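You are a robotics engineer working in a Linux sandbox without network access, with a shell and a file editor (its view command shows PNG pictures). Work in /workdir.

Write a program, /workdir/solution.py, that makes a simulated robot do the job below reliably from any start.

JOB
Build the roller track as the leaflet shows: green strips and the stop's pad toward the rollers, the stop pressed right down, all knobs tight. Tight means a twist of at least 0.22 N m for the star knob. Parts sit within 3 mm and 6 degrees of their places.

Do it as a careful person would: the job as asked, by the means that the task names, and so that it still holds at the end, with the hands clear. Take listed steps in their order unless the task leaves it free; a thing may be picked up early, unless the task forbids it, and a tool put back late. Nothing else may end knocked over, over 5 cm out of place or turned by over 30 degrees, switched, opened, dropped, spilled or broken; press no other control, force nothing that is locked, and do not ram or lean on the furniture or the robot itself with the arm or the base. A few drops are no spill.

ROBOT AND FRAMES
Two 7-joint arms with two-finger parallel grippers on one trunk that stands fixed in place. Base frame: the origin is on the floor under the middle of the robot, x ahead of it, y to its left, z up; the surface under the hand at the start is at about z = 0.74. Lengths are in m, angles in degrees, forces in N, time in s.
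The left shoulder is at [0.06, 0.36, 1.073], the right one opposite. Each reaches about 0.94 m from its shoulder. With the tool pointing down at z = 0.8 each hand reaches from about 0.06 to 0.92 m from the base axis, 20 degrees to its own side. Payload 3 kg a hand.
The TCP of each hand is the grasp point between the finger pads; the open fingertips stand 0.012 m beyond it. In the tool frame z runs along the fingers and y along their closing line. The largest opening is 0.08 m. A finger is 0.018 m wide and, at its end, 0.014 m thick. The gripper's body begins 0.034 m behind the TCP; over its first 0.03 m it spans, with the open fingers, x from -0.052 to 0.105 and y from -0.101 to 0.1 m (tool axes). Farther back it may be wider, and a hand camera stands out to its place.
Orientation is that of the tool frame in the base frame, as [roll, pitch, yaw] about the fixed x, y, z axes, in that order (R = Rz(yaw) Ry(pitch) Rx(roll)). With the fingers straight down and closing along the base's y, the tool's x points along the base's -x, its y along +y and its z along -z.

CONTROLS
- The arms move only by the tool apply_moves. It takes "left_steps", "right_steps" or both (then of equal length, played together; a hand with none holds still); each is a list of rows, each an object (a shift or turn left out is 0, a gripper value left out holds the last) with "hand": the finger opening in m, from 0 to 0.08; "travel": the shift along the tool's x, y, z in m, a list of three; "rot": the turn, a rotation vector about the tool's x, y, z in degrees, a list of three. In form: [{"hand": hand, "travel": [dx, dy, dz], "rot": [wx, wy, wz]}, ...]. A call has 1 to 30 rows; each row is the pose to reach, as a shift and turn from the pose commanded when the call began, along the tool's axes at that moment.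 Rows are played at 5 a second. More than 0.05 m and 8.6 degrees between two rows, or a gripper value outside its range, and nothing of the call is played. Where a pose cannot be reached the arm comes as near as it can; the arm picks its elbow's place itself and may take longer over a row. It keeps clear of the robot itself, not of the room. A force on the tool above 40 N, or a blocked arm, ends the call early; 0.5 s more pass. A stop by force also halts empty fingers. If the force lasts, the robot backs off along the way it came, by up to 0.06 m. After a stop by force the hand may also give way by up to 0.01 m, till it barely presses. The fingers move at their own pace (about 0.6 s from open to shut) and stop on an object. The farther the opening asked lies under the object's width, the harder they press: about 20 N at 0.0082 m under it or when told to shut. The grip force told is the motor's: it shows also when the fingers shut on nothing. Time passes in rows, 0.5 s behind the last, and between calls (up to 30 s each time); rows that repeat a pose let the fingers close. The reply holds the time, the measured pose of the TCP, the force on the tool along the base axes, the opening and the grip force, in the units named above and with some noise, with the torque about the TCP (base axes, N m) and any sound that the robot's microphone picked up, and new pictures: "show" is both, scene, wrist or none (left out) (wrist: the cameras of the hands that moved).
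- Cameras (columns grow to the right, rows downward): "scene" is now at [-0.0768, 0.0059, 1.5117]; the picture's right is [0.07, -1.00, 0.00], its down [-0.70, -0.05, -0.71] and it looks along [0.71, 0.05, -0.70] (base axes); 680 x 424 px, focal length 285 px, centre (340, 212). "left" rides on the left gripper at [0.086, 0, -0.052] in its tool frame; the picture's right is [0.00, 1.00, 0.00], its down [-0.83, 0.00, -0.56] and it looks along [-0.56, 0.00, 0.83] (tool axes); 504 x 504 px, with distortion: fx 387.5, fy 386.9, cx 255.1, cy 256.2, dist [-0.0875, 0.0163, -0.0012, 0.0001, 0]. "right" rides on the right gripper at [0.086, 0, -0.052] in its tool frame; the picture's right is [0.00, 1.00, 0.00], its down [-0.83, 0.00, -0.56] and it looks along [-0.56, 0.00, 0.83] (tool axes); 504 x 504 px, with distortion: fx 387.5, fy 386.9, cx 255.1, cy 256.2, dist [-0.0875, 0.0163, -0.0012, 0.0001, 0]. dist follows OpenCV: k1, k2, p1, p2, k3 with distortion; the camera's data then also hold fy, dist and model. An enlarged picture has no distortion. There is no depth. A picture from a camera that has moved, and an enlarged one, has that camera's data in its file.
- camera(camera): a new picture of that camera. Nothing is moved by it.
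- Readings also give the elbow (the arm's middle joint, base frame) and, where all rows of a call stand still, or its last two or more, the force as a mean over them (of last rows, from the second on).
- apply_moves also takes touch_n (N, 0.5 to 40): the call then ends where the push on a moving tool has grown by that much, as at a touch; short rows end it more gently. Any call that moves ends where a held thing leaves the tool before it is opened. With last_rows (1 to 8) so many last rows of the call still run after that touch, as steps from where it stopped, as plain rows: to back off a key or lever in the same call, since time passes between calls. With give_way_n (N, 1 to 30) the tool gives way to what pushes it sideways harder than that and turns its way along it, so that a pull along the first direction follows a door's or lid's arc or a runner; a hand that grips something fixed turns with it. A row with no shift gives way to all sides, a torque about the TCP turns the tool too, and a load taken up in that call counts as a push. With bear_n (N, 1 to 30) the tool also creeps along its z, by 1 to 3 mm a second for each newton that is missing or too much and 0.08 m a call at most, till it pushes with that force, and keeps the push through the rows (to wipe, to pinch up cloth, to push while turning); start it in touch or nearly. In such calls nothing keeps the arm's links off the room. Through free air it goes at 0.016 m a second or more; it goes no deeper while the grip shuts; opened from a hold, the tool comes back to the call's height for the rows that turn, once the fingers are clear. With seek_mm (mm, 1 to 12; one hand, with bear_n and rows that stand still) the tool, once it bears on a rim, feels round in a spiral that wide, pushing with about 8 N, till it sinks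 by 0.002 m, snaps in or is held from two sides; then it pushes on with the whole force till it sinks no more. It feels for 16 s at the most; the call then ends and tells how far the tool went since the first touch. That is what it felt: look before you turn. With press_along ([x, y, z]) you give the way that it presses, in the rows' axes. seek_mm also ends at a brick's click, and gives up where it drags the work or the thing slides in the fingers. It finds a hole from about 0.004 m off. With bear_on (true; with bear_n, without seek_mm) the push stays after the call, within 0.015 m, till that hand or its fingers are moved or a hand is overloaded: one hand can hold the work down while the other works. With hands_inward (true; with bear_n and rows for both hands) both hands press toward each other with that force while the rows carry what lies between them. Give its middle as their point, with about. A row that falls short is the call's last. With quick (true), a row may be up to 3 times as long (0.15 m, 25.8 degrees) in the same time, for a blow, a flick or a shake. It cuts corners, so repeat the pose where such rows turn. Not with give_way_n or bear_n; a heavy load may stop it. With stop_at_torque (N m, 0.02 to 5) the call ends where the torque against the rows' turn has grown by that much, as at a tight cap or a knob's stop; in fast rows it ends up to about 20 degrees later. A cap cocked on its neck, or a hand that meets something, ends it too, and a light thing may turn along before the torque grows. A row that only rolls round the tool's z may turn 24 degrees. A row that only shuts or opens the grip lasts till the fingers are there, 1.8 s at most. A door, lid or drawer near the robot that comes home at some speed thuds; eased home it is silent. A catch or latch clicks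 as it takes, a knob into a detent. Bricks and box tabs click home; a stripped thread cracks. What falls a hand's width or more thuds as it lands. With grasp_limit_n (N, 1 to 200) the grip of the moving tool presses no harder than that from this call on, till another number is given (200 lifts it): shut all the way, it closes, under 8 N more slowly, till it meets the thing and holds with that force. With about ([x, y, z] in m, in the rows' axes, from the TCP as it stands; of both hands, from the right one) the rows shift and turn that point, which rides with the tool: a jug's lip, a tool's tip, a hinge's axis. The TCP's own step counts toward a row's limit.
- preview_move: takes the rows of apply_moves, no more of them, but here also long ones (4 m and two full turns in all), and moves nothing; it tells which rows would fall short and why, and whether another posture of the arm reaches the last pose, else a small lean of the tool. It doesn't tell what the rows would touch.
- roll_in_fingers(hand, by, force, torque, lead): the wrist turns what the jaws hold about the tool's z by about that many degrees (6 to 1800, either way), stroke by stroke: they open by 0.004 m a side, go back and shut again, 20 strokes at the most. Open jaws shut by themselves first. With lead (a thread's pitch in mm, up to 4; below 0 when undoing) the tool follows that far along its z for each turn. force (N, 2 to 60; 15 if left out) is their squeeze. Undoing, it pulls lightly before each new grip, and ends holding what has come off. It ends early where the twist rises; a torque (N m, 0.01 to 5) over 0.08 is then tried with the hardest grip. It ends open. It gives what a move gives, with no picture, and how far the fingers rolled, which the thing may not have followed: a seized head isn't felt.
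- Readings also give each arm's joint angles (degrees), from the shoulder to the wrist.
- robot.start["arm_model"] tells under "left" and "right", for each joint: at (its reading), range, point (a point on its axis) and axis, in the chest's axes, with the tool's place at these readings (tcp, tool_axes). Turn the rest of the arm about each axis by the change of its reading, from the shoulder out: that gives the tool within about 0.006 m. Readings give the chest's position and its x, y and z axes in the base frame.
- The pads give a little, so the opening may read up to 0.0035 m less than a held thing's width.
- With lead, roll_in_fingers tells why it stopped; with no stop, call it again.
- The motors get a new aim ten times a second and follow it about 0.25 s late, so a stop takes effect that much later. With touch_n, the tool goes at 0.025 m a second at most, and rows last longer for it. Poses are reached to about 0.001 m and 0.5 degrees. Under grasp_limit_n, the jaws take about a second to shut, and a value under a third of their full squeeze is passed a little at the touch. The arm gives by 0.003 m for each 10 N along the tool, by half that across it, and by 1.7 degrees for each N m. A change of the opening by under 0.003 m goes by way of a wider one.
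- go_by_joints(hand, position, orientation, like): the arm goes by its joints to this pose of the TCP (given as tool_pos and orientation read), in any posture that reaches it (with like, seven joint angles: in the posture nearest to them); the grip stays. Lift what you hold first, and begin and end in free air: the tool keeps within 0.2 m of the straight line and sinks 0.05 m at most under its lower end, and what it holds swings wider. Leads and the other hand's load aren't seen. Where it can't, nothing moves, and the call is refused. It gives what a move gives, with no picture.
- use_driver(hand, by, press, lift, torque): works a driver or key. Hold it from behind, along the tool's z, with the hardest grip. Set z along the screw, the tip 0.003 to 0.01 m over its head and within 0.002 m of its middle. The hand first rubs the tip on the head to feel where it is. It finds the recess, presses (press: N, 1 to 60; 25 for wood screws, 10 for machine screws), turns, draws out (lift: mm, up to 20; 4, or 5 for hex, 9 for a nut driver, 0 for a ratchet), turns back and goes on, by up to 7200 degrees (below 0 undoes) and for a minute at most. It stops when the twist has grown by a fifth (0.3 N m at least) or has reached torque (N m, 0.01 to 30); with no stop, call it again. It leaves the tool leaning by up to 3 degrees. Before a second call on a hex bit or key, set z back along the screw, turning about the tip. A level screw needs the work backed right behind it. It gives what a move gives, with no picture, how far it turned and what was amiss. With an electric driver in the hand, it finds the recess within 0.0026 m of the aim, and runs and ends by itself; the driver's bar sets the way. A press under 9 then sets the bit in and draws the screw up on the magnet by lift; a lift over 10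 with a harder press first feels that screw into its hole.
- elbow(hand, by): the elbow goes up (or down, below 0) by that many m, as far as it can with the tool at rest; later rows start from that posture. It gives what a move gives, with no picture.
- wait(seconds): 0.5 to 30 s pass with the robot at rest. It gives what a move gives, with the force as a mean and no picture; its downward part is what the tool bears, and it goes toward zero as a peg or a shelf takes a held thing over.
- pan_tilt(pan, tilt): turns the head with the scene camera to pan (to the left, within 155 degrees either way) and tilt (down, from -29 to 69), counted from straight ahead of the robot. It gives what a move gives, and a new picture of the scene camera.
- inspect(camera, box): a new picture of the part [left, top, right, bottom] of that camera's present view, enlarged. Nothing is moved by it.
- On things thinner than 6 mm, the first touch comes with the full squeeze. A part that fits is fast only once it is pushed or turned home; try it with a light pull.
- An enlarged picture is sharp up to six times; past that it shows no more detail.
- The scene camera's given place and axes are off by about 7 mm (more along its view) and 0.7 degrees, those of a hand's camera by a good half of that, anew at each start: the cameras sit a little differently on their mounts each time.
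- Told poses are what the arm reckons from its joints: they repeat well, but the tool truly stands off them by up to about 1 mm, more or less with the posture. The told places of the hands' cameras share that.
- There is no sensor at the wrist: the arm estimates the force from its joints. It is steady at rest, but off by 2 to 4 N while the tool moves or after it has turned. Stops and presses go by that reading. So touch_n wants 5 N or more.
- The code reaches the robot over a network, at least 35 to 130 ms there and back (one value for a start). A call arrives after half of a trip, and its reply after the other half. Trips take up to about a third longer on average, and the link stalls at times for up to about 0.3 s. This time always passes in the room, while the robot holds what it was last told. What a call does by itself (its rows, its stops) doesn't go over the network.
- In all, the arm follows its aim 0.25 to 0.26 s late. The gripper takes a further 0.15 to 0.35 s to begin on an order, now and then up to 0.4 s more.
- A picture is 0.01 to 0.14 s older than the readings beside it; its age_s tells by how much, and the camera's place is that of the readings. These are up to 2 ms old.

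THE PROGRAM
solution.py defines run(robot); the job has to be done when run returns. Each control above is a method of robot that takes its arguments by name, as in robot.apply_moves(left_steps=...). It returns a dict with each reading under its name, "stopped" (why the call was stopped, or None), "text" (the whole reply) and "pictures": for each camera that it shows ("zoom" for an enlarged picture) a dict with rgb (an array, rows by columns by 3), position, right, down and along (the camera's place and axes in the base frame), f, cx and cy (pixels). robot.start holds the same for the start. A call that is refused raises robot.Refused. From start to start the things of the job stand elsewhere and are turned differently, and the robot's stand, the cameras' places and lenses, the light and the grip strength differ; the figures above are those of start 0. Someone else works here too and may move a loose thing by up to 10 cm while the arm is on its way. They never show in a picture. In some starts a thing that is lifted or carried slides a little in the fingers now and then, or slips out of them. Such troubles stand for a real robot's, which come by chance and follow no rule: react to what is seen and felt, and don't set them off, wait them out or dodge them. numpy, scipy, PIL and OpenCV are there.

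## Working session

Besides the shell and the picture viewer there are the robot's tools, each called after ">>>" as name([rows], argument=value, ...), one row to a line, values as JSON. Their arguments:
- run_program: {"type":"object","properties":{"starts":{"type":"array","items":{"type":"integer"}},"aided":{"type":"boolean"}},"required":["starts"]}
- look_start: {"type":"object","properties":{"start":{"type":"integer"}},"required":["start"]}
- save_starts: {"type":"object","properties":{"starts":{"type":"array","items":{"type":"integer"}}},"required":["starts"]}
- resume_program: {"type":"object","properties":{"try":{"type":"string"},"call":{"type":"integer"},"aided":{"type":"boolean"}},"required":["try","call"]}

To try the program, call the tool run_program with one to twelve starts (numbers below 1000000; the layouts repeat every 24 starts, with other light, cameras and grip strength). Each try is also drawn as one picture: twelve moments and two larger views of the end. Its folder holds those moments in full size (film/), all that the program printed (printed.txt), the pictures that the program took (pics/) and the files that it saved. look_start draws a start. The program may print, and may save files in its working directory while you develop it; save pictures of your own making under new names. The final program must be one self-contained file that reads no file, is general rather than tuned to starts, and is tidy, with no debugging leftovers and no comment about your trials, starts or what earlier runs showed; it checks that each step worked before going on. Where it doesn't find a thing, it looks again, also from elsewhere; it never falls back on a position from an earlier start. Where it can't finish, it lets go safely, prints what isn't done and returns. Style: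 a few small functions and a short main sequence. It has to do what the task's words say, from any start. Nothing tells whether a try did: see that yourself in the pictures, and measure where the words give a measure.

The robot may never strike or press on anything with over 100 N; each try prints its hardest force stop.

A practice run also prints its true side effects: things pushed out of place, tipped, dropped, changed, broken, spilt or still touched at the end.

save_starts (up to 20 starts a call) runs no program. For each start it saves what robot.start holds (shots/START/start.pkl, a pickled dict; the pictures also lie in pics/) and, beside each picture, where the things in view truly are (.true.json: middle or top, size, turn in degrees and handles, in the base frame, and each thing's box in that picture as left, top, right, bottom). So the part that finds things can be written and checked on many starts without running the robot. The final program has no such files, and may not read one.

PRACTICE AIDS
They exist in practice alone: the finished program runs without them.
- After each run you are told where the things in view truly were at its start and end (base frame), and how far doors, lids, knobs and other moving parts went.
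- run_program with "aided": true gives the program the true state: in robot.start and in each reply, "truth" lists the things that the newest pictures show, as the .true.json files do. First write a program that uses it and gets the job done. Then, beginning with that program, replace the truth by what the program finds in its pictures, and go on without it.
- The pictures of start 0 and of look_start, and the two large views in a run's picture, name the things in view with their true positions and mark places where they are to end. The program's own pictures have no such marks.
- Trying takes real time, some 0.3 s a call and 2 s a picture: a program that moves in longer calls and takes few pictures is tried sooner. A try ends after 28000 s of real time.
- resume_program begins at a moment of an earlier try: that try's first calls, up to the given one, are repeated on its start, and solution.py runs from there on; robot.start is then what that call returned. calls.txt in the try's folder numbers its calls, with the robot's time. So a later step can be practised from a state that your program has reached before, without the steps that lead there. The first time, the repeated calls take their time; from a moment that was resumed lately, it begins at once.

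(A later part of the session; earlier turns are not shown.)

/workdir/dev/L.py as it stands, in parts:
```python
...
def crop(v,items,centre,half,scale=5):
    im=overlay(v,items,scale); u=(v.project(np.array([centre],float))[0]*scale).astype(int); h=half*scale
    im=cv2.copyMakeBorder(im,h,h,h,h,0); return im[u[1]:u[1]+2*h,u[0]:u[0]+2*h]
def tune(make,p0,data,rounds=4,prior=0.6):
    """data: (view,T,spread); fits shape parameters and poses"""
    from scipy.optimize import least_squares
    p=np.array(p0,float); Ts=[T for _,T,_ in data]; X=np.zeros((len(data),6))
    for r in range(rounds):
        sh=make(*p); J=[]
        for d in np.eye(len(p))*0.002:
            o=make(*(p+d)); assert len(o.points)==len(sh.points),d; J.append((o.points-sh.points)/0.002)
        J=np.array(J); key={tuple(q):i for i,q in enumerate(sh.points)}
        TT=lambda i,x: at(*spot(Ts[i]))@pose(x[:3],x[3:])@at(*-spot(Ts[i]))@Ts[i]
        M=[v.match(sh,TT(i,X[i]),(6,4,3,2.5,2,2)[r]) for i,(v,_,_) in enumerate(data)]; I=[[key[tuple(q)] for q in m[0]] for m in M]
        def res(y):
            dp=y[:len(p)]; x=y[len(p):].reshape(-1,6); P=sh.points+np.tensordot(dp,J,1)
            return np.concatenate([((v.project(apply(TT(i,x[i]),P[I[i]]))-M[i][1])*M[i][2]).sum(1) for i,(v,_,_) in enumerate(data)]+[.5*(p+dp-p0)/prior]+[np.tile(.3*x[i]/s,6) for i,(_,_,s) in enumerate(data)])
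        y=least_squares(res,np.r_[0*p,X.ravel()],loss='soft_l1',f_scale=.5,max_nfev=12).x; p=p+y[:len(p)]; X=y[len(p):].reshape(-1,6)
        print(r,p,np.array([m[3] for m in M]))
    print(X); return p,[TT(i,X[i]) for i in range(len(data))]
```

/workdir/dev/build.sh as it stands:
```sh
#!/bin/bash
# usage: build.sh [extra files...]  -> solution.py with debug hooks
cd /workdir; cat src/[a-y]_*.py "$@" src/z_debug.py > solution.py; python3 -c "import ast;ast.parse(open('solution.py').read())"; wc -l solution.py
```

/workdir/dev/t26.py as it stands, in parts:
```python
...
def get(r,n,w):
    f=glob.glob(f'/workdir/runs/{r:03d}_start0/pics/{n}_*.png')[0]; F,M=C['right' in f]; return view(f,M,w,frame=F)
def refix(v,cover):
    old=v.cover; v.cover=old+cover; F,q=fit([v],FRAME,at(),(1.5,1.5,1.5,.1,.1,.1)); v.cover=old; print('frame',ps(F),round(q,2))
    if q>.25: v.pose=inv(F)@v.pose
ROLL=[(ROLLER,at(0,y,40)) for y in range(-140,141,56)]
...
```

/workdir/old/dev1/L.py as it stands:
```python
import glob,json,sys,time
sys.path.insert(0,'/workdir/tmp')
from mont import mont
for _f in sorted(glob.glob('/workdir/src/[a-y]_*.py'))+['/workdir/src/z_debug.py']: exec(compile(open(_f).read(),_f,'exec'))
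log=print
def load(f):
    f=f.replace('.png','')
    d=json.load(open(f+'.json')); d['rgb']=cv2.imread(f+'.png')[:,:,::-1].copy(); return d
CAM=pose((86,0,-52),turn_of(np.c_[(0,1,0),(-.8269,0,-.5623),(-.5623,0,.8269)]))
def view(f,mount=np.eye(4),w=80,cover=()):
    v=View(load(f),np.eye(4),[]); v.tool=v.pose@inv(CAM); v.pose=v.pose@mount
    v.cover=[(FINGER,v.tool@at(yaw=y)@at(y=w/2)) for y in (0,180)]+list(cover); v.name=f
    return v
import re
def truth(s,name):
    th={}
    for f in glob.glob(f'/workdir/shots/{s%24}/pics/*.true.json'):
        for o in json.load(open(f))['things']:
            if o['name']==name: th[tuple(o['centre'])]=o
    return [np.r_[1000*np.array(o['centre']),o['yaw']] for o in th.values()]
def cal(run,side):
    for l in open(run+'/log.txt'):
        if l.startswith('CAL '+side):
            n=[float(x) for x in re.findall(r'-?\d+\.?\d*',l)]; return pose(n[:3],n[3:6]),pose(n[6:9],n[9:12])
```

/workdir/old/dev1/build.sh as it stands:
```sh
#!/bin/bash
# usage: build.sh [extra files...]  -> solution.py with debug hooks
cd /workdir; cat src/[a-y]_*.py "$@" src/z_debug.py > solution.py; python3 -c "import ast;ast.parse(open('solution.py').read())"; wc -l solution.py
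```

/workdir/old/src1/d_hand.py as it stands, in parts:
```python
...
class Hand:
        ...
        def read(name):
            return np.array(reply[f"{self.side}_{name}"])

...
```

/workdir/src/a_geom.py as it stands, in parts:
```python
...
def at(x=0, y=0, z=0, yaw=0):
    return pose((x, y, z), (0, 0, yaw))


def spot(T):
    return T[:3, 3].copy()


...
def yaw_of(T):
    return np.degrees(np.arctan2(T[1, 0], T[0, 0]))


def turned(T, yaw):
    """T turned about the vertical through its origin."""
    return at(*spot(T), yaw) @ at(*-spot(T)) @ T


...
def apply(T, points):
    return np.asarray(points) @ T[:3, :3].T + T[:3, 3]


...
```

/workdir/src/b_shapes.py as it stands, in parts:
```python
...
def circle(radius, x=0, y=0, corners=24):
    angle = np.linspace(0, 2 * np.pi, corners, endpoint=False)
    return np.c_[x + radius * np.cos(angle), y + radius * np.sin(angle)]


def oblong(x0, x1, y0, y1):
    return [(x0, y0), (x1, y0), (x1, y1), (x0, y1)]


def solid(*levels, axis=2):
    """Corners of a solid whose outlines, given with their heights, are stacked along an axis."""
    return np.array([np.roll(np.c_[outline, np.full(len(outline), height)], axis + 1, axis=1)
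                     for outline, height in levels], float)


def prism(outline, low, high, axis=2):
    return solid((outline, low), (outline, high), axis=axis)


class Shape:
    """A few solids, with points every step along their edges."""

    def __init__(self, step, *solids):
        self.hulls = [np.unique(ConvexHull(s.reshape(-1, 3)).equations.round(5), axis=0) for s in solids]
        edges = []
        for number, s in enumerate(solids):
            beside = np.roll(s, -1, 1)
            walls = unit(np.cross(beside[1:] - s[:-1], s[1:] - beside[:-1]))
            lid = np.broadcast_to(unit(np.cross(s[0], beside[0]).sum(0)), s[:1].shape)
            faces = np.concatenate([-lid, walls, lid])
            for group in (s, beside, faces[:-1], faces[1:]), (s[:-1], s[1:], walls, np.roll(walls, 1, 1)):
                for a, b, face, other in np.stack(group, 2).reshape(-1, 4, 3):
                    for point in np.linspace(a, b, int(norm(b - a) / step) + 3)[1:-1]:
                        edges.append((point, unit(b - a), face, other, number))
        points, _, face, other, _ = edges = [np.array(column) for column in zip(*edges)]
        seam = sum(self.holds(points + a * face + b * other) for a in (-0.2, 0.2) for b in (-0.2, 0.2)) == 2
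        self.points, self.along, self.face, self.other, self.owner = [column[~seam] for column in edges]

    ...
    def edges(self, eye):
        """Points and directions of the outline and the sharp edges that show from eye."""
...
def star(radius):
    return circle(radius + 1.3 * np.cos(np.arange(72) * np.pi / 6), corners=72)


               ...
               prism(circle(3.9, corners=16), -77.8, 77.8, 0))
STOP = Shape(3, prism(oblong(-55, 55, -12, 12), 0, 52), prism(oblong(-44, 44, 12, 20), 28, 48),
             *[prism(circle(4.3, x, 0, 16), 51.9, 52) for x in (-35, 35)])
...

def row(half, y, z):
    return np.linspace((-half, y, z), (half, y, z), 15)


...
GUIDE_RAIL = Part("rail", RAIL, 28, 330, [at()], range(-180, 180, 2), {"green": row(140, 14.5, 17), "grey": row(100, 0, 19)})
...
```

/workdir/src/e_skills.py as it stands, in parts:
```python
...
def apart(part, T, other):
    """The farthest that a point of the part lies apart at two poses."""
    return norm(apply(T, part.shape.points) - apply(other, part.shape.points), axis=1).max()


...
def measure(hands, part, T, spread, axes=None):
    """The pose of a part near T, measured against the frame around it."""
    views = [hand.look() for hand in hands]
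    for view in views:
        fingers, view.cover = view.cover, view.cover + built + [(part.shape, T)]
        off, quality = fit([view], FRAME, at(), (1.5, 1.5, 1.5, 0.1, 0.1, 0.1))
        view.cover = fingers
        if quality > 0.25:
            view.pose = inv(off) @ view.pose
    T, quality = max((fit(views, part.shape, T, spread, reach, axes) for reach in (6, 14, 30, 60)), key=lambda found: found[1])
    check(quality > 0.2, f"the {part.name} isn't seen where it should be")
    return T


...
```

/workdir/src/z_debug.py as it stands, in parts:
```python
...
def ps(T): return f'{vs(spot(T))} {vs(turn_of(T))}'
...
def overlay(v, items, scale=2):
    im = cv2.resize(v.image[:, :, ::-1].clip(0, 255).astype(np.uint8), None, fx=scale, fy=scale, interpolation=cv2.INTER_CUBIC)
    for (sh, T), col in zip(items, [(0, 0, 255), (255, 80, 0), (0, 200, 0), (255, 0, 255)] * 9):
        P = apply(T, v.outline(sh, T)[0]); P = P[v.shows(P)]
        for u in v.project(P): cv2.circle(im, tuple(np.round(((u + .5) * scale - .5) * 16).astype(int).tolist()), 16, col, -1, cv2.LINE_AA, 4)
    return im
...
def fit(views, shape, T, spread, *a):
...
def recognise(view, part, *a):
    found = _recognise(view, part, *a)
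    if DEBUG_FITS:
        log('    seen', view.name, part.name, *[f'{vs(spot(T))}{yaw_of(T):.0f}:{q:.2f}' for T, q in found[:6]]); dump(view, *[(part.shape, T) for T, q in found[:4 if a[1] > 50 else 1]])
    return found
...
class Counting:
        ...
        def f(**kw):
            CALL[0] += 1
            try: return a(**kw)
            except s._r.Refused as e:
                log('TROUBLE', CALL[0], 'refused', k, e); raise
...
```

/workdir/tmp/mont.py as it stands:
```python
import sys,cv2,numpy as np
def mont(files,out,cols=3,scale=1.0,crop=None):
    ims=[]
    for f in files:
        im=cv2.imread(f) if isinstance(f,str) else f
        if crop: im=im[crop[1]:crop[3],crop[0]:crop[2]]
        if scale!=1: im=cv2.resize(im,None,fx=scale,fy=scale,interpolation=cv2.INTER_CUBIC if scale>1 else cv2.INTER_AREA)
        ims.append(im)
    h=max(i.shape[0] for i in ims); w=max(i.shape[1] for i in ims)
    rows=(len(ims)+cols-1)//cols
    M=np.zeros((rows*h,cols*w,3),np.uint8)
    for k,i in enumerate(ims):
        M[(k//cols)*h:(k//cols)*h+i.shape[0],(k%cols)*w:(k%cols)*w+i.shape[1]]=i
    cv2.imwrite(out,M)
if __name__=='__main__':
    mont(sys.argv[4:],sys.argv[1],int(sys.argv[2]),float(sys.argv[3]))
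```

View /workdir/tmp/a.png

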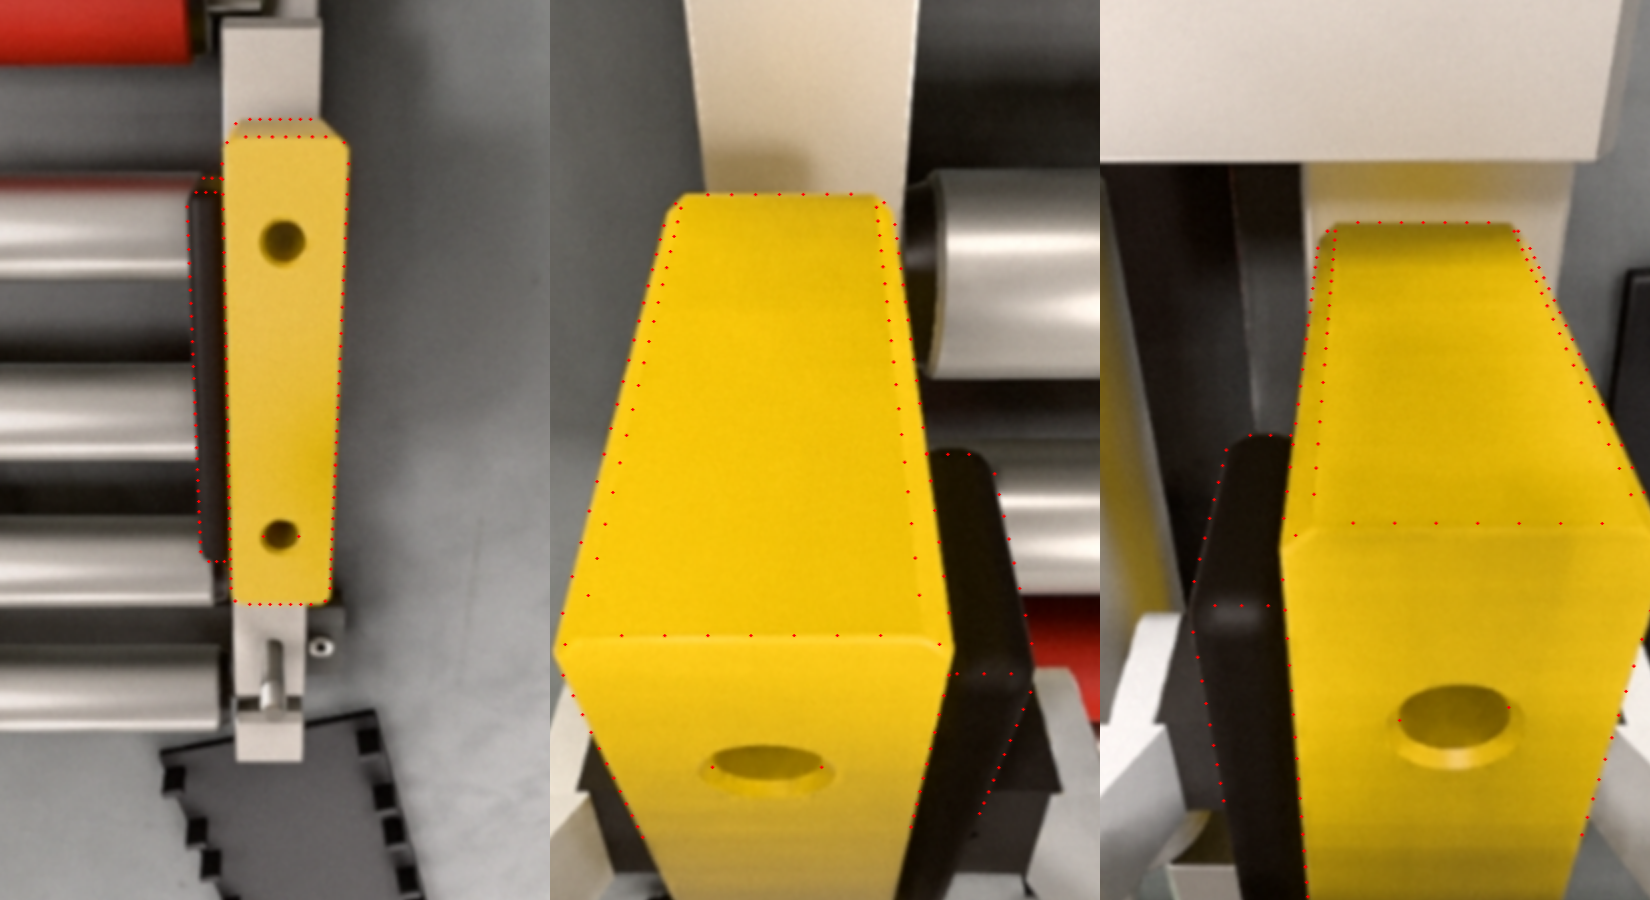

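```bash
cd /workdir && python3 - <<'E'
s=open('src/b_shapes.py').read()
s=s.replace('''    """A few solids, with points every step along their edges."""

    def __init__(self, step, *solids):
''','''    """A few solids, with points every step along their edges, and the rims of holes in the first one's top."""

    def __init__(self, step, *solids, holes=()):
''')
s=s.replace('''        edges = []
        for number''','''        edges = [((x + radius * c, radius * s, z), (-s, c, 0), (0, 0, 1), (0, 0, -1), 0)
                 for x, z, radius in holes for c, s in circle(1, corners=16)]
        for number''')
s=s.replace('''def solid(''','''def bevelled(x, y, bevel):
    half = np.array([(x, y - bevel), (x - bevel, y), (bevel - x, y), (-x, y - bevel)])
    return np.r_[half, -half]


def solid(''',1)
i=s.index('STOP = Shape'); j=s.index('def row(')
s=s[:i]+'''STOP = Shape(3, prism(bevelled(55, 12.1, 2), 0, 52), prism(oblong(-44.3, 44.3, 12, 19.6), 27.6, 48.7),
             holes=[(-35, 51, 4.1), (35, 51, 4.1)])
RAIL = Shape(4, prism(bevelled(156, 11, 2), 0, 20), prism([(152, 11), (147, 17), (-147, 17), (-152, 11)], 6, 19.7),
             holes=[(-112, 19, 4.4), (112, 19, 4.4)])
KNOB = Shape(99, solid((star(13.9), 8), (star(15.7), 10), (star(15.7), 20), (star(13.9), 22)), prism(circle(9), 0, 8),
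             holes=[(0, 21.9, 5.3)])


'''+s[j:]
open('src/b_shapes.py','w').write(s)
E
cd dev && python3 t26.py | tail -7 && cat > t27.py <<'E'
from t26 import *
def make(a,b,c,h,s0,s1,sb,z0,z1,hz,r): return Shape(4, prism(bevelled(a,b,c), 0, h), prism([(s0, b-.1), (s1, sb), (-s1, sb), (-s0, b-.1)], z0, z1), holes=[(x,hz,r) for x in (-112,112)])
p0=(155.7,11.05,2.1,20,153,147.3,17.1,5.1,19.3,19,4.5); S=make(*p0)
data=[]; B=ROLL+[(STOP,at(0,-190,36))]
v=get(12,185,80); T,q=recognise(v,GUIDE_RAIL._replace(shape=S),[at(-220,-190)],90,6)[0]; print(ps(T),q); data.append((v,at(*spot(T)[:2],0,yaw_of(T)),np.array((2,2,1,.01,.01,1))))
v=get(12,208,80); T,q=recognise(v,GUIDE_RAIL._replace(shape=S),[at(-270,170)],90,6)[0]; print(ps(T),q); data.append((v,at(*spot(T)[:2],0,yaw_of(T)),np.array((2,2,1,.01,.01,1))))
B+=[(RAIL,at(-79,0,50,-90))]
for r,n,T,sz,w in (17,228,at(-28,55,55,84),.3,80),(17,229,at(-28,55,55,84),.3,80),(17,235,at(-28,55,55,84),.3,80),(17,236,at(-28,55,55,84),.3,80),(17,245,at(79,0,83,90),4,80),(17,246,at(79,0,83,90),4,80),(17,250,at(79,0,51,90),2,80),(17,251,at(79,0,51,90),2,80),(12,195,at(-79,0,85,-90),3,27):
    v=get(r,n,w); refix(v,B+[(S,T)]); T1,q=max([fit([v],S,T,(4,4,sz,.3,.5,1),r) for r in (8,20,40)],key=lambda f:f[1]); print(n,ps(T1),q); data.append((v,T1,np.array((2,2,sz,.1,sz/3,1))))
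p,Ts=tune(make,p0,data,5,1.0)
sh=make(*p)
ims=[overlay(v,[(sh,T)],2) for (v,_,_),T in zip(data,Ts)]
cv2.imwrite('/workdir/tmp/a.png',np.vstack([np.hstack([ims[4][400:900],ims[5][400:900]]),np.hstack([ims[6][500:1000],ims[9][500:1000]])]))
E
python3 t27.py
```

```text
4 [54.98 12.2   2.05 51.72 44.29 19.57 27.65 48.73  4.2 ] [0.81 0.73 0.65 0.56 0.56 0.58]
[[-0.14  0.1  -0.15  0.    0.    0.03]
 [ 0.14 -0.16 -0.15 -0.    0.   -0.02]
 [-0.01  0.08 -0.05  0.27 -0.09 -0.07]
 [ 0.06  0.02 -0.29  0.1  -0.24 -0.03]
 [ 0.07 -0.03 -0.19  0.06 -0.2   0.02]
 [-0.4  -0.22  0.49 -0.05  0.65  0.16]]
[-223.7 -194.8 -0.2] [-0.0 -0.0 -92.2] 0.9491852809448554
[-275.1 179.9 -0.3] [-0.0 -0.0 -85.4] 0.9489718020797553
frame [0.0 -0.2 -0.1] [-0.0 -0.0 -0.0] 0.59
228 [-28.5 53.5 55.0] [0.1 0.1 84.7] 0.8993166158836324
frame [-0.3 -0.6 0.1] [-0.0 0.0 0.0] 0.7
229 [-28.2 52.9 54.9] [0.1 -0.0 84.6] 0.8794066441017341
frame [-0.0 -0.1 -0.1] [-0.0 0.0 -0.0] 0.56
235 [-37.7 62.1 55.0] [-0.1 -0.1 84.9] 0.18105073187290846
frame [-0.1 -0.4 -0.1] [-0.0 -0.0 0.0] 0.59
236 [-36.0 46.2 55.0] [-0.1 -0.1 84.1] 0.224990042972245
frame [-0.4 -0.3 -0.4] [-0.0 0.0 -0.0] 0.76
245 [79.0 0.4 81.9] [0.2 0.2 89.9] 0.6437410975398796
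frame [0.2 0.5 0.2] [-0.0 0.0 0.0] 0.45
246 [79.0 -0.4 82.1] [0.1 0.1 89.9] 0.5929754974462529
frame [-0.6 -0.6 0.0] [-0.0 0.0 -0.0] 0.53
250 [80.1 -0.1 51.6] [-0.3 -0.3 90.0] 0.5745891801472471
frame [-0.6 0.7 -0.0] [0.0 0.0 0.0] 0.48
251 [80.3 -1.1 52.2] [-0.3 -0.2 90.0] 0.5873199962898366
frame [0.0 0.0 0.0] [0.0 0.0 0.0] 0.0
195 [-78.5 -0.0 85.4] [0.0 0.0 -90.1] 0.6605433967795196
0 [155.82  11.     1.64  22.27 154.34 146.64  16.41   5.1   21.9   21.18   4.44] [0.91 0.93 0.88 0.83 0.19 0.18 0.64 0.53 0.54 0.52 0.66]
1 [156.    11.04   1.83  21.82 155.11 146.21  16.29   5.1   21.91  20.55   4.44] [0.96 0.97 0.94 0.92 0.33 0.44 0.7  0.74 0.4  0.63 0.8 ]
2 [155.53  10.83   1.79  22.27 156.16 146.11  16.79   5.09  20.79  20.92   4.38] [0.98 0.98 0.9  0.88 0.41 0.46 0.7  0.8  0.61 0.67 0.7 ]
3 [155.9   10.96   1.86  22.04 156.15 146.21  16.53   5.1   21.33  20.6    4.4 ] [0.98 0.98 0.93 0.92 0.39 0.42 0.72 0.82 0.67 0.76 0.67]
4 [155.94  10.99   1.82  22.01 155.64 146.34  16.41   5.1   21.64  20.6    4.4 ] [0.98 0.98 0.91 0.93 0.45 0.44 0.72 0.79 0.65 0.73 0.75]
[[ 0.15  0.05 -2.35 -0.    0.    0.01]
 [ 0.13 -0.11 -2.19  0.   -0.   -0.01]
 [-0.19 -0.26 -1.64 -0.04  0.3   0.01]
 [-0.07  0.19 -1.57  0.08  0.19  0.01]
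 [ 4.19 -3.47 10.62  0.09 -0.26 -0.03]
 [ 2.15  2.63  8.48 -0.09 -0.85  0.74]
 [-0.8  -0.19 -2.08 -0.01  1.92 -0.02]
 [-0.56  0.42 -1.82 -0.04  1.64  0.02]
 [-0.42 -0.33 -2.   -0.07  0.85  0.01]
 [-0.07  0.5  -1.25 -0.02  0.7   0.02]
 [-0.06 -0.2  -1.8   0.08  0.3  -0.04]]
```

```bash
cd /workdir/dev && sed -i 's/(17,235,at(-28,55,55,84),.3,80),(17,236,at(-28,55,55,84),.3,80),//; s/ims\[4\]\[400:900\],ims\[5\]\[400:900\]/ims[2][300:800],ims[3][300:800]/; s/ims\[6\]\[500:1000\],ims\[9\]/ims[4][500:1000],ims[7]/; s/data,5,1.0)/data,5,np.array([1,1,1,.001,1,1,1,1,1,1,1]))/' t27.py && python3 t27.py | tail -11
```

```text
frame [-0.4 -0.3 -0.4] [-0.0 0.0 -0.0] 0.76
245 [79.0 0.4 81.9] [0.2 0.2 89.9] 0.6437410975398796
frame [0.2 0.5 0.2] [-0.0 0.0 0.0] 0.45
246 [79.0 -0.4 82.1] [0.1 0.1 89.9] 0.5929754974462529
frame [-0.6 -0.6 0.0] [-0.0 0.0 -0.0] 0.53
250 [80.1 -0.1 51.6] [-0.3 -0.3 90.0] 0.5745891801472471
frame [-0.6 0.7 -0.0] [0.0 0.0 0.0] 0.48
251 [80.3 -1.1 52.2] [-0.3 -0.2 90.0] 0.5873199962898366
frame [0.0 0.0 0.0] [0.0 0.0 0.0] 0.0
195 [-78.5 -0.0 85.4] [0.0 0.0 -90.1] 0.6605433967795196
0 [155.88  11.08   2.    20.   154.39 146.71  16.52   5.1   19.65  18.91   4.44] [0.91 0.93 0.88 0.83 0.64 0.53 0.54 0.52 0.66]Traceback (most recent call last):
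  File "/workdir/dev/t27.py", line 10, in <module>
    p,Ts=tune(make,p0,data,5,np.array([1,1,1,.001,1,1,1,1,1,1,1]))
         ~~~~^^^^^^^^^^^^^^^^^^^^^^^^^^^^^^^^^^^^^^^^^^^^^^^^^^^^^
  File "/workdir/dev/L.py", line 49, in tune
    o=make(*(p+d)); assert len(o.points)==len(sh.points),d; J.append((o.points-sh.points)/0.002)
                           ^^^^^^^^^^^^^^^^^^^^^^^^^^^^^
AssertionError: [0. 0. 0. 0. 0. 0. 0. 0. 0. 0. 0.]
```

```bash
cd /workdir/dev && sed -i 's/np.eye(len(p))\*0.002/np.eye(len(p))*0.00002/; s/(o.points-sh.points)\/0.002/(o.points-sh.points)\/0.00002/' L.py && python3 t27.py | tail -11
```

```text
frame [0.2 0.5 0.2] [-0.0 0.0 0.0] 0.45
246 [79.0 -0.4 82.1] [0.1 0.1 89.9] 0.5929754974462529
frame [-0.6 -0.6 0.0] [-0.0 0.0 -0.0] 0.53
250 [80.1 -0.1 51.6] [-0.3 -0.3 90.0] 0.5745891801472471
frame [-0.6 0.7 -0.0] [0.0 0.0 0.0] 0.48
251 [80.3 -1.1 52.2] [-0.3 -0.2 90.0] 0.5873199962898366
frame [0.0 0.0 0.0] [0.0 0.0 0.0] 0.0
195 [-78.5 -0.0 85.4] [0.0 0.0 -90.1] 0.6605433967795196
0 [155.88  11.08   2.    20.   154.39 146.71  16.52   5.1   19.65  18.91   4.44] [0.91 0.93 0.88 0.83 0.64 0.53 0.54 0.52 0.66]
1 [155.99  11.09   1.98  20.   155.14 146.27  16.36   5.1   20.1   18.76   4.43] [0.97 0.97 0.92 0.92 0.74 0.83 0.51 0.63 0.83]
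2 [155.78  10.97   1.96  20.   155.97 146.31  16.77   5.09  19.09  18.75   4.4 ] [0.98 0.98 0.87 0.88 0.76 0.79 0.59 0.73 0.74]Traceback (most recent call last):
  File "/workdir/dev/t27.py", line 10, in <module>
    p,Ts=tune(make,p0,data,5,np.array([1,1,1,.001,1,1,1,1,1,1,1]))
         ~~~~^^^^^^^^^^^^^^^^^^^^^^^^^^^^^^^^^^^^^^^^^^^^^^^^^^^^^
  File "/workdir/dev/L.py", line 49, in tune
    o=make(*(p+d)); assert len(o.points)==len(sh.points),d; J.append((o.points-sh.points)/0.00002)
                           ^^^^^^^^^^^^^^^^^^^^^^^^^^^^^
AssertionError: [0. 0. 0. 0. 0. 0. 0. 0. 0. 0. 0.]
```

```bash
cd /workdir && sed -i 's/prism(\[(152, 11), (147, 17), (-147, 17), (-152, 11)\], 6, 19.7)/prism([(155, 11), (146.3, 16.7), (-146.3, 16.7), (-155, 11)], 5, 19.4)/; s/holes=\[(-112, 19, 4.4), (112, 19, 4.4)\]/holes=[(-112, 18.8, 4.4), (112, 18.8, 4.4)]/' src/b_shapes.py && cd dev && sed -i 's/^p,Ts=tune.*/Ts=[d[1] for d in data]/; s/^sh=make.*/sh=RAIL/; s/; S=make(\*p0)/; S=RAIL/' t27.py && python3 t27.py | grep -v frame
```

```text
[-223.7 -194.6 -0.5] [-0.0 -0.0 -92.2] 0.9802825835760671
[-275.1 179.8 -0.5] [0.0 -0.0 -85.4] 0.9804349087606888
228 [-28.6 53.3 55.0] [0.0 -0.0 84.6] 0.9137364124748543
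229 [-28.2 53.1 55.0] [0.0 -0.0 84.7] 0.9321610396313977
245 [79.0 0.2 82.2] [0.2 0.3 89.9] 0.7433757390310436
246 [79.3 0.0 82.8] [0.2 0.2 89.9] 0.8317785675791565
250 [80.1 -0.4 51.8] [-0.2 -0.2 90.0] 0.6213118586342687
251 [80.5 -0.5 53.1] [-0.2 -0.1 90.0] 0.695263245368591
195 [-78.5 -0.0 85.4] [-0.0 0.1 -90.1] 0.7728841612423107
```

View /workdir/tmp/a.png

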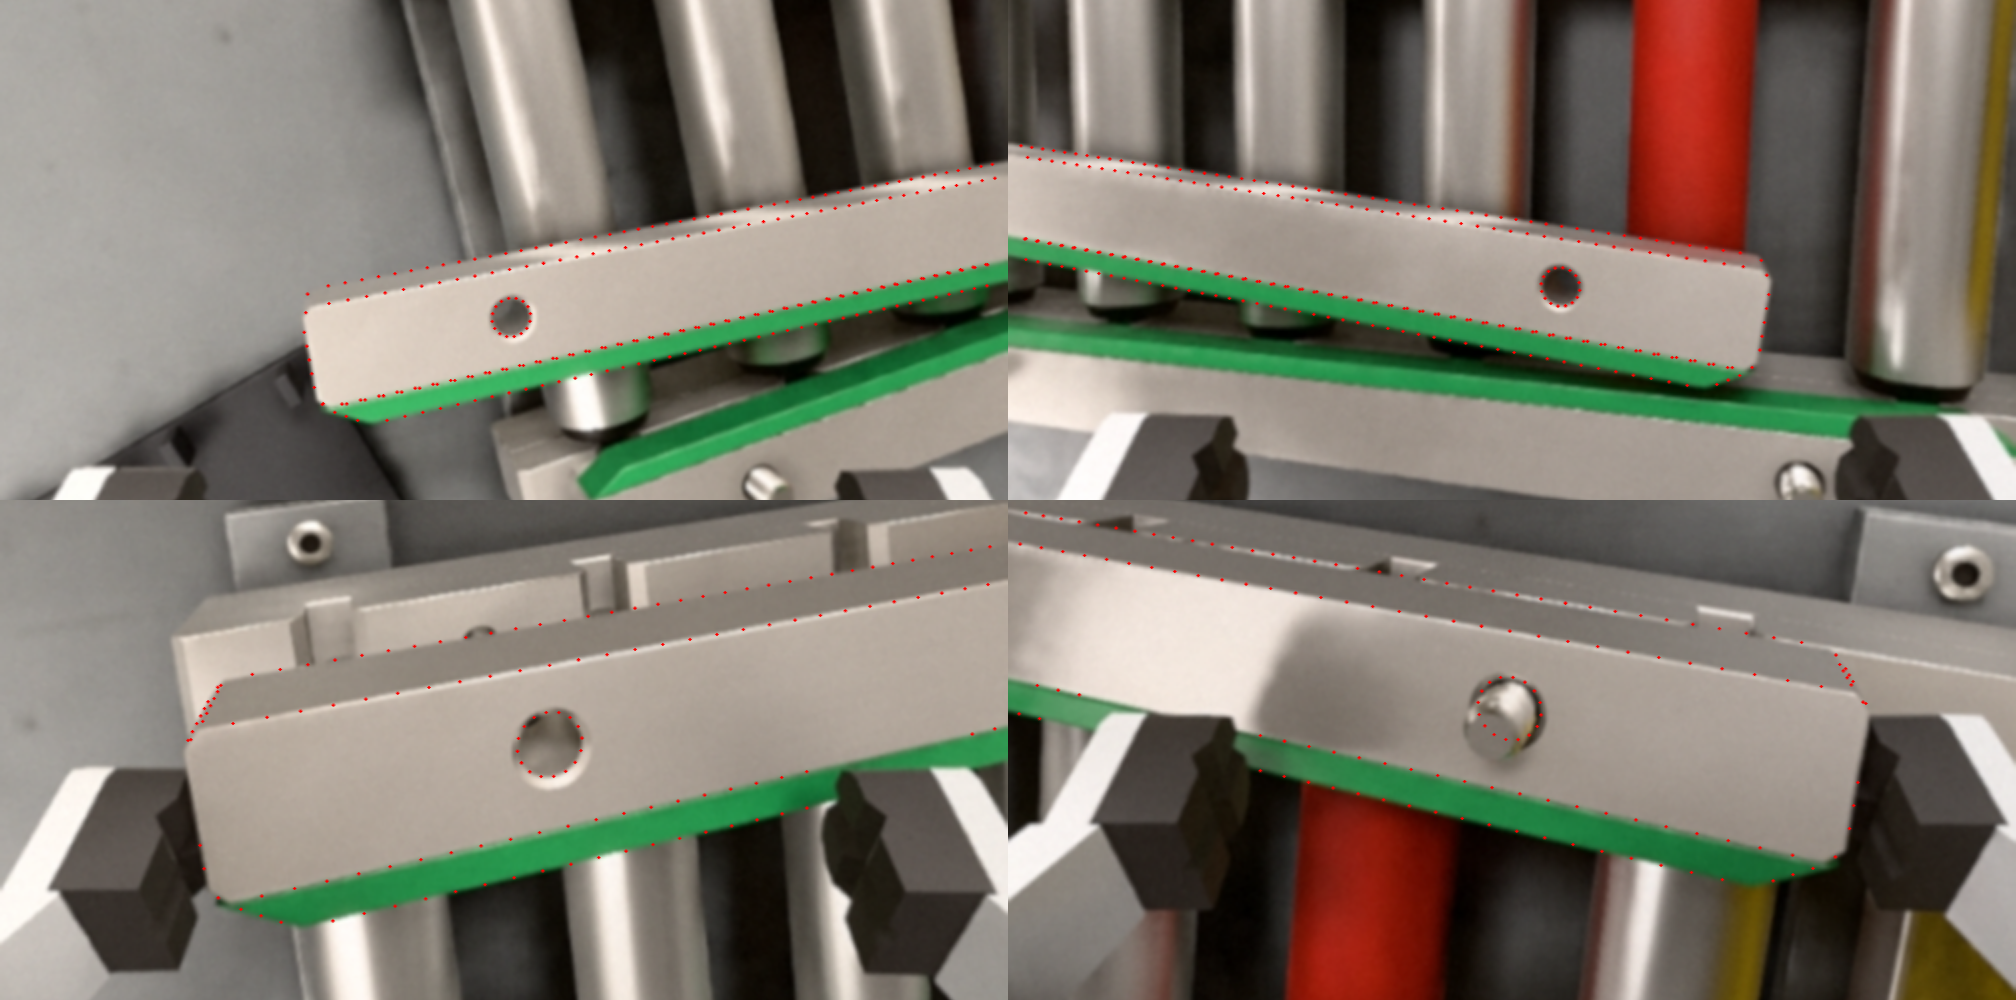

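```bash
cd /workdir/dev && cat > t28.py <<'E'
from t26 import *
def st(r,a): return circle(r + a * np.cos(np.arange(72) * np.pi / 6), corners=72)
def make(r0,r1,a,z1,z2,hr): return Shape(99, solid((st(r0,a), 8), (st(r1,a), z1), (st(r1,a), z2), (st(r0,a), 22)), prism(circle(9), 0, 8), holes=[(0, 21.9, hr)])
p0=(13.9,15.7,1.3,10,20,5.3); S=KNOB
B=ROLL+[(STOP,at(0,-190,36)),(RAIL,at(-79,0,50,-90)),(RAIL,at(79,0,50,90))]
data=[]
for r,n,T,w in (18,265,at(-165,-450),80),(18,269,at(-165,-450),49),(19,307,at(76,-459),80),(19,311,at(76,-459),49),(18,299,at(-79,-112,70),40),(20,555,at(-79,-112,70),44),(20,490,at(79,-112,70),44),(20,482,at(79,-112,70),33):
    v=get(r,n,w)
    if T[2,3]>1: refix(v,B+[(S,T)])
    T1,q=max([fit([v],S,turned(T,y),(3,3,3,.3,.3,10),r) for r in (8,20) for y in (0,20,-20)],key=lambda f:f[1]); print(n,ps(T1),round(q,2)); T1[2,3]=T[2,3]; T1,q=fit([v],S,T1,(3,3,.3,.3,.3,10),8); data.append((v,T1,np.array((2,2,.4,.1,.1,3))))
p,Ts=tune(make,p0,data,4,1.)
sh=make(*p)
ims=[cv2.resize(crop(v,[(sh,T)],apply(T,(0,0,15)),int(10000/norm(spot(v.pose-T))),4),(450,450)) for (v,_,_),T in zip(data,Ts)]
cv2.imwrite('/workdir/tmp/a.png',np.vstack([np.hstack(ims[:4]),np.hstack(ims[4:])]))
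E
python3 t28.py
```

```text
265 [-164.8 -445.8 -0.9] [-0.0 0.0 31.4] 0.55
269 [-166.2 -447.0 0.3] [0.0 0.0 -27.4] 0.36
307 [76.2 -459.2 -0.8] [-0.0 0.0 -34.0] 0.86
311 [75.6 -459.6 0.9] [-0.0 0.0 -34.0] 0.5
frame [-0.2 -0.5 -0.5] [0.0 0.0 0.0] 0.45
299 [-79.1 -111.5 70.2] [0.0 -0.0 7.1] 0.7
frame [-0.1 -0.1 -0.0] [0.0 0.0 -0.0] 0.7
555 [-78.7 -113.0 69.4] [-0.0 -0.0 -3.1] 0.39
frame [-0.0 0.2 -0.0] [-0.0 0.0 -0.0] 0.52
490 [79.1 -111.6 69.9] [-0.0 0.0 13.1] 0.49
frame [-0.1 0.1 0.0] [-0.0 0.0 0.0] 0.47
482 [79.0 -111.5 69.8] [-0.0 0.0 14.5] 0.56
0 [14.04 15.63  1.4   9.53 19.44  5.22] [0.54 0.37 0.67 0.49 0.68 0.35 0.43 0.43]
1 [13.94 15.57  1.45  9.48 19.16  5.2 ] [0.68 0.41 0.62 0.41 0.82 0.48 0.47 0.51]
2 [13.91 15.54  1.44  9.46 19.31  5.21] [0.66 0.46 0.82 0.44 0.74 0.51 0.51 0.54]
3 [13.86 15.55  1.44  9.5  19.27  5.24] [0.67 0.47 0.8  0.43 0.75 0.54 0.52 0.55]
[[-0.08  0.28 -0.1   0.01  0.01  0.49]
 [-0.06  0.16 -0.   -0.02 -0.03  0.42]
 [ 0.72  0.01 -0.51 -0.   -0.04 -0.38]
 [ 0.13  0.01  1.71 -0.04  0.05 -0.06]
 [-0.03 -0.01  0.12 -0.05 -0.02 -0.46]
 [-0.01 -0.87 -0.53 -0.   -0.02  0.06]
 [ 0.01  0.08  0.87  0.03 -0.01  0.36]
 [-0.01  0.06  0.79  0.03 -0.02  0.56]]
```

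View /workdir/tmp/a.png

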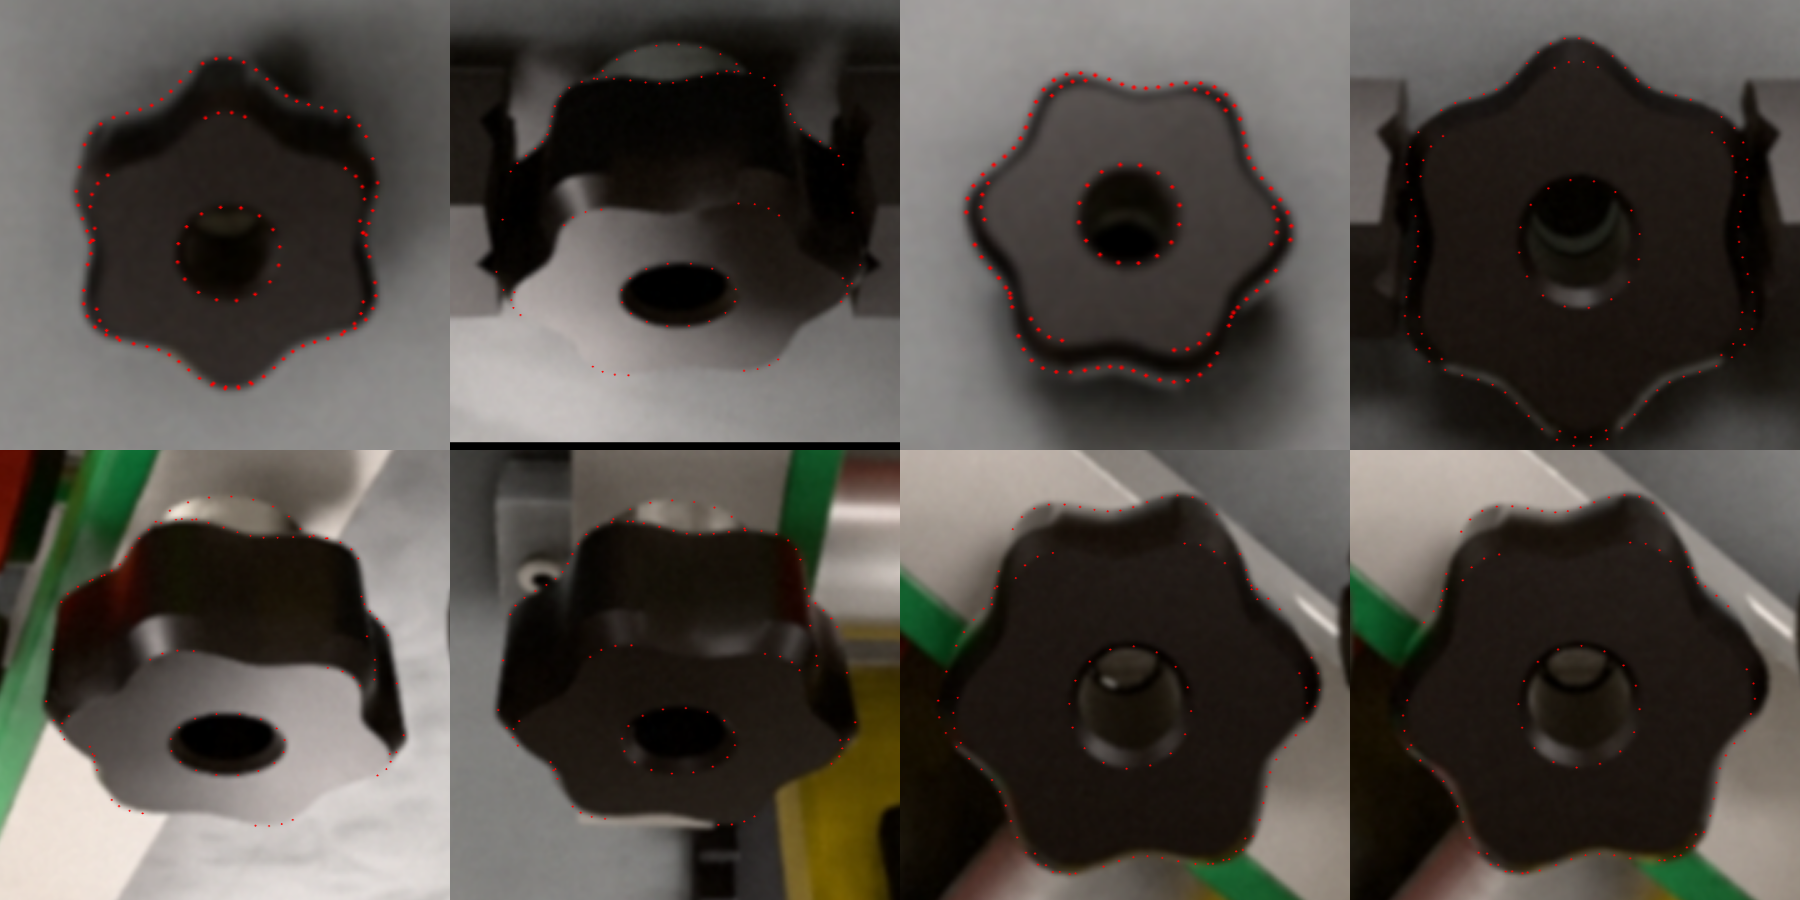

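```bash
cd /workdir && sed -i 's/radius + 1.3 \* np.cos/radius + 1.4 * np.cos/; s/(star(15.7), 10), (star(15.7), 20)/(star(15.65), 9.7), (star(15.65), 19.7)/' src/b_shapes.py && python3 - <<'E'
s=open('/workdir/src/e_skills.py').read()
s=s.replace('''    T, quality = max((fit(views, part.shape, T, spread, reach, axes) for reach in (6, 14, 30, 60)), key=lambda found: found[1])
''','''    fits = [fit(views, part.shape, T, spread, reach, axes) for reach in (6, 14, 30, 60)]
    T, quality = max(fits, key=lambda found: found[1] - 0.01 * apart(part, found[0], T))
''')
open('/workdir/src/e_skills.py','w').write(s)
E
dev/build.sh
```

```text
833 solution.py
```

>>> run_program(starts=[3,5,10])

```text
start 3: the program ran to its end; ended at 1752 s after 910 calls; force stops 1, the hardest at 40 N; side effects: none; picture: runs/023_start3/film.png
truly, at the start (base frame, m): steel roller middle [0.845, 0.357, 0.76], turned -116.0 degrees; steel roller middle [0.794, 0.252, 0.76], turned -116.0 degrees; steel roller middle [0.712, -0.253, 0.76], turned -90.0 degrees; steel roller middle [0.713, -0.311, 0.76], turned -90.0 degrees; brake roller middle [0.819, 0.305, 0.76], turned -116.0 degrees; steel roller middle [0.713, -0.369, 0.76], turned -90.0 degrees; guide rail middle [0.588, 0.272, 0.75], turned -101.0 degrees; guide rail middle [0.577, -0.242, 0.75], turned -96.0 degrees; star knob middle [0.624, -0.45, 0.751], turned -106.0 degrees; star knob middle [0.725, -0.5, 0.751], turned -80.0 degrees; star knob middle [0.851, -0.335, 0.751], turned -51.0 degrees; star knob middle [0.853, -0.483, 0.751], turned -106.0 degrees; end stop middle [0.754, 0.457, 0.766], turned -66.0 degrees; roller cradle middle [0.713, -0.311, 0.749], turned -90.0 degrees; roller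 cradle middle [0.819, 0.305, 0.749], turned -116.0 degrees
truly, at the end (base frame, m): steel roller middle [0.828, 0.152, 0.78], turned -90.0 degrees; steel roller middle [0.827, 0.096, 0.78], turned -90.0 degrees; steel roller middle [0.827, 0.04, 0.78], turned -90.0 degrees; steel roller middle [0.826, -0.128, 0.78], turned -90.0 degrees; brake roller middle [0.827, -0.072, 0.78], turned -90.0 degrees; steel roller middle [0.827, -0.016, 0.78], turned -90.0 degrees; guide rail middle [0.903, 0.012, 0.8], turned 90.0 degrees; guide rail middle [0.751, 0.012, 0.8], turned -90.0 degrees; star knob middle [0.906, 0.124, 0.822], turned -147.0 degrees; star knob middle [0.748, 0.124, 0.824], turned -14.0 degrees; star knob middle [0.748, -0.1, 0.822], turned -65.0 degrees; star knob middle [0.853, -0.483, 0.751], turned -106.0 degrees; end stop middle [0.827, -0.174, 0.802], turned -90.0 degrees; roller cradle middle [0.713, -0.312, 0.749], turned -90.0 degrees; roller cradle middle [0.82, 0.307, 0.749], turned -116.0 degrees
tighten_knob: stopped in row 2 (left hand): the force on the tool passed its limit at 40 N (the readings are from after the stop); the commanded pose is now the measured one
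start_knob: the knob isn't seen where it should be
start_knob: the knob has moved
start_knob: the knob isn't seen where it should be
tighten_knob: the knob isn't on its stud
tighten_knob: the knob isn't on its stud
tighten_knob: the knob doesn't sit right
tighten_knob: the knob doesn't get tight
tighten_knob: the knob isn't on its stud
tighten_knob: the knob isn't on its stud
tighten_knob: the knob isn't on its stud
Not done: tighten_knob, start_knob, tighten_knob

start 5: the program ran to its end; ended at 115 s after 63 calls; force stops 0; side effects: none; picture: runs/023_start5/film.png
truly, at the start (base frame, m): steel roller middle [0.755, 0.371, 0.76], turned -83.0 degrees; steel roller middle [0.77, 0.256, 0.76], turned -83.0 degrees; steel roller middle [0.767, -0.247, 0.76], turned -98.0 degrees; steel roller middle [0.759, -0.305, 0.76], turned -98.0 degrees; brake roller middle [0.762, 0.314, 0.76], turned -83.0 degrees; steel roller middle [0.75, -0.362, 0.76], turned -98.0 degrees; guide rail middle [0.573, 0.246, 0.75], turned -94.0 degrees; guide rail middle [0.586, -0.297, 0.75], turned -79.0 degrees; star knob middle [0.737, -0.516, 0.751], turned -82.0 degrees; star knob middle [0.714, -0.438, 0.751], turned -92.0 degrees; star knob middle [0.793, -0.451, 0.751], turned -78.0 degrees; star knob middle [0.878, -0.442, 0.751], turned -64.0 degrees; end stop middle [0.749, 0.455, 0.766], turned -98.0 degrees; roller cradle middle [0.759, -0.305, 0.749], turned -98.0 degrees; roller cradle middle [0.762, 0.314, 0.749], turned -83.0 degrees
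truly, at the end (base frame, m): steel roller middle [0.755, 0.371, 0.76], turned -83.0 degrees; steel roller middle [0.77, 0.256, 0.76], turned -83.0 degrees; steel roller middle [0.767, -0.247, 0.76], turned -98.0 degrees; steel roller middle [0.759, -0.305, 0.76], turned -98.0 degrees; brake roller middle [0.762, 0.314, 0.76], turned -83.0 degrees; steel roller middle [0.75, -0.362, 0.76], turned -98.0 degrees; guide rail middle [0.573, 0.246, 0.75], turned -94.0 degrees; guide rail middle [0.586, -0.297, 0.75], turned -79.0 degrees; star knob middle [0.737, -0.516, 0.751], turned -82.0 degrees; star knob middle [0.714, -0.438, 0.751], turned -92.0 degrees; star knob middle [0.793, -0.451, 0.751], turned -78.0 degrees; star knob middle [0.878, -0.442, 0.751], turned -64.0 degrees; end stop middle [0.749, 0.456, 0.766], turned -98.0 degrees; roller cradle middle [0.759, -0.305, 0.749], turned -98.0 degrees; roller cradle middle [0.762, 0.314, 0.749], turned -83.0 degrees
fit_roller: the fingers don't get round the steel roller
fit_roller: the fingers don't get round the steel roller
fit_roller: the fingers don't get round the steel roller
fit_roller: the fingers don't get round the steel roller
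Not done: fit_roller, fit_roller, fit_roller, fit_roller, fit_roller, fit_roller, pass_stop, fit_stop, press_stop, fit_near_rail, pass_far_rail, fit_far_rail, pass_knob, start_knob, tighten_knob, pass_knob, start_knob, tighten_knob, start_knob, tighten_knob, start_knob, tighten_knob

start 10: the program ran to its end; ended at 120 s after 63 calls; force stops 0; side effects: none; picture: runs/023_start10/film.png
truly, at the start (base frame, m): steel roller middle [0.736, 0.354, 0.76], turned -88.0 degrees; steel roller middle [0.74, 0.238, 0.76], turned -88.0 degrees; steel roller middle [0.791, -0.268, 0.76], turned -78.0 degrees; steel roller middle [0.803, -0.324, 0.76], turned -78.0 degrees; brake roller middle [0.738, 0.296, 0.76], turned -88.0 degrees; steel roller middle [0.815, -0.381, 0.76], turned -78.0 degrees; guide rail middle [0.622, 0.186, 0.75], turned -90.0 degrees; guide rail middle [0.596, -0.178, 0.75], turned -100.0 degrees; star knob middle [0.571, -0.393, 0.751], turned -99.0 degrees; star knob middle [0.712, -0.472, 0.751], turned -59.0 degrees; star knob middle [0.784, -0.495, 0.751], turned -112.0 degrees; star knob middle [0.867, -0.484, 0.751], turned -55.0 degrees; end stop middle [0.673, 0.433, 0.766], turned -96.0 degrees; roller cradle middle [0.803, -0.324, 0.749], turned -78.0 degrees
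truly, at the end (base frame, m): steel roller middle [0.736, 0.352, 0.76], turned -88.0 degrees; steel roller middle [0.74, 0.236, 0.76], turned -88.0 degrees; steel roller middle [0.791, -0.268, 0.76], turned -78.0 degrees; steel roller middle [0.803, -0.324, 0.76], turned -78.0 degrees; brake roller middle [0.738, 0.294, 0.76], turned -88.0 degrees; steel roller middle [0.815, -0.381, 0.76], turned -78.0 degrees; guide rail middle [0.622, 0.186, 0.75], turned -90.0 degrees; guide rail middle [0.596, -0.178, 0.75], turned -100.0 degrees; star knob middle [0.571, -0.393, 0.751], turned -99.0 degrees; star knob middle [0.712, -0.472, 0.751], turned -59.0 degrees; star knob middle [0.784, -0.495, 0.751], turned -112.0 degrees; star knob middle [0.867, -0.484, 0.751], turned -55.0 degrees; end stop middle [0.675, 0.432, 0.766], turned -96.0 degrees; roller cradle middle [0.738, 0.294, 0.749], turned -88.0 degrees; roller cradle middle [0.803, -0.324, 0.749], turned -78.0 degrees
fit_roller: the fingers don't get round the steel roller
fit_roller: the fingers don't get round the steel roller
fit_roller: the fingers don't get round the steel roller
fit_roller: the fingers don't get round the steel roller
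Not done: fit_roller, fit_roller, fit_roller, fit_roller, fit_roller, fit_roller, pass_stop, fit_stop, press_stop, fit_near_rail, pass_far_rail, fit_far_rail, pass_knob, start_knob, tighten_knob, pass_knob, start_knob, tighten_knob, start_knob, tighten_knob, start_knob, tighten_knob
```

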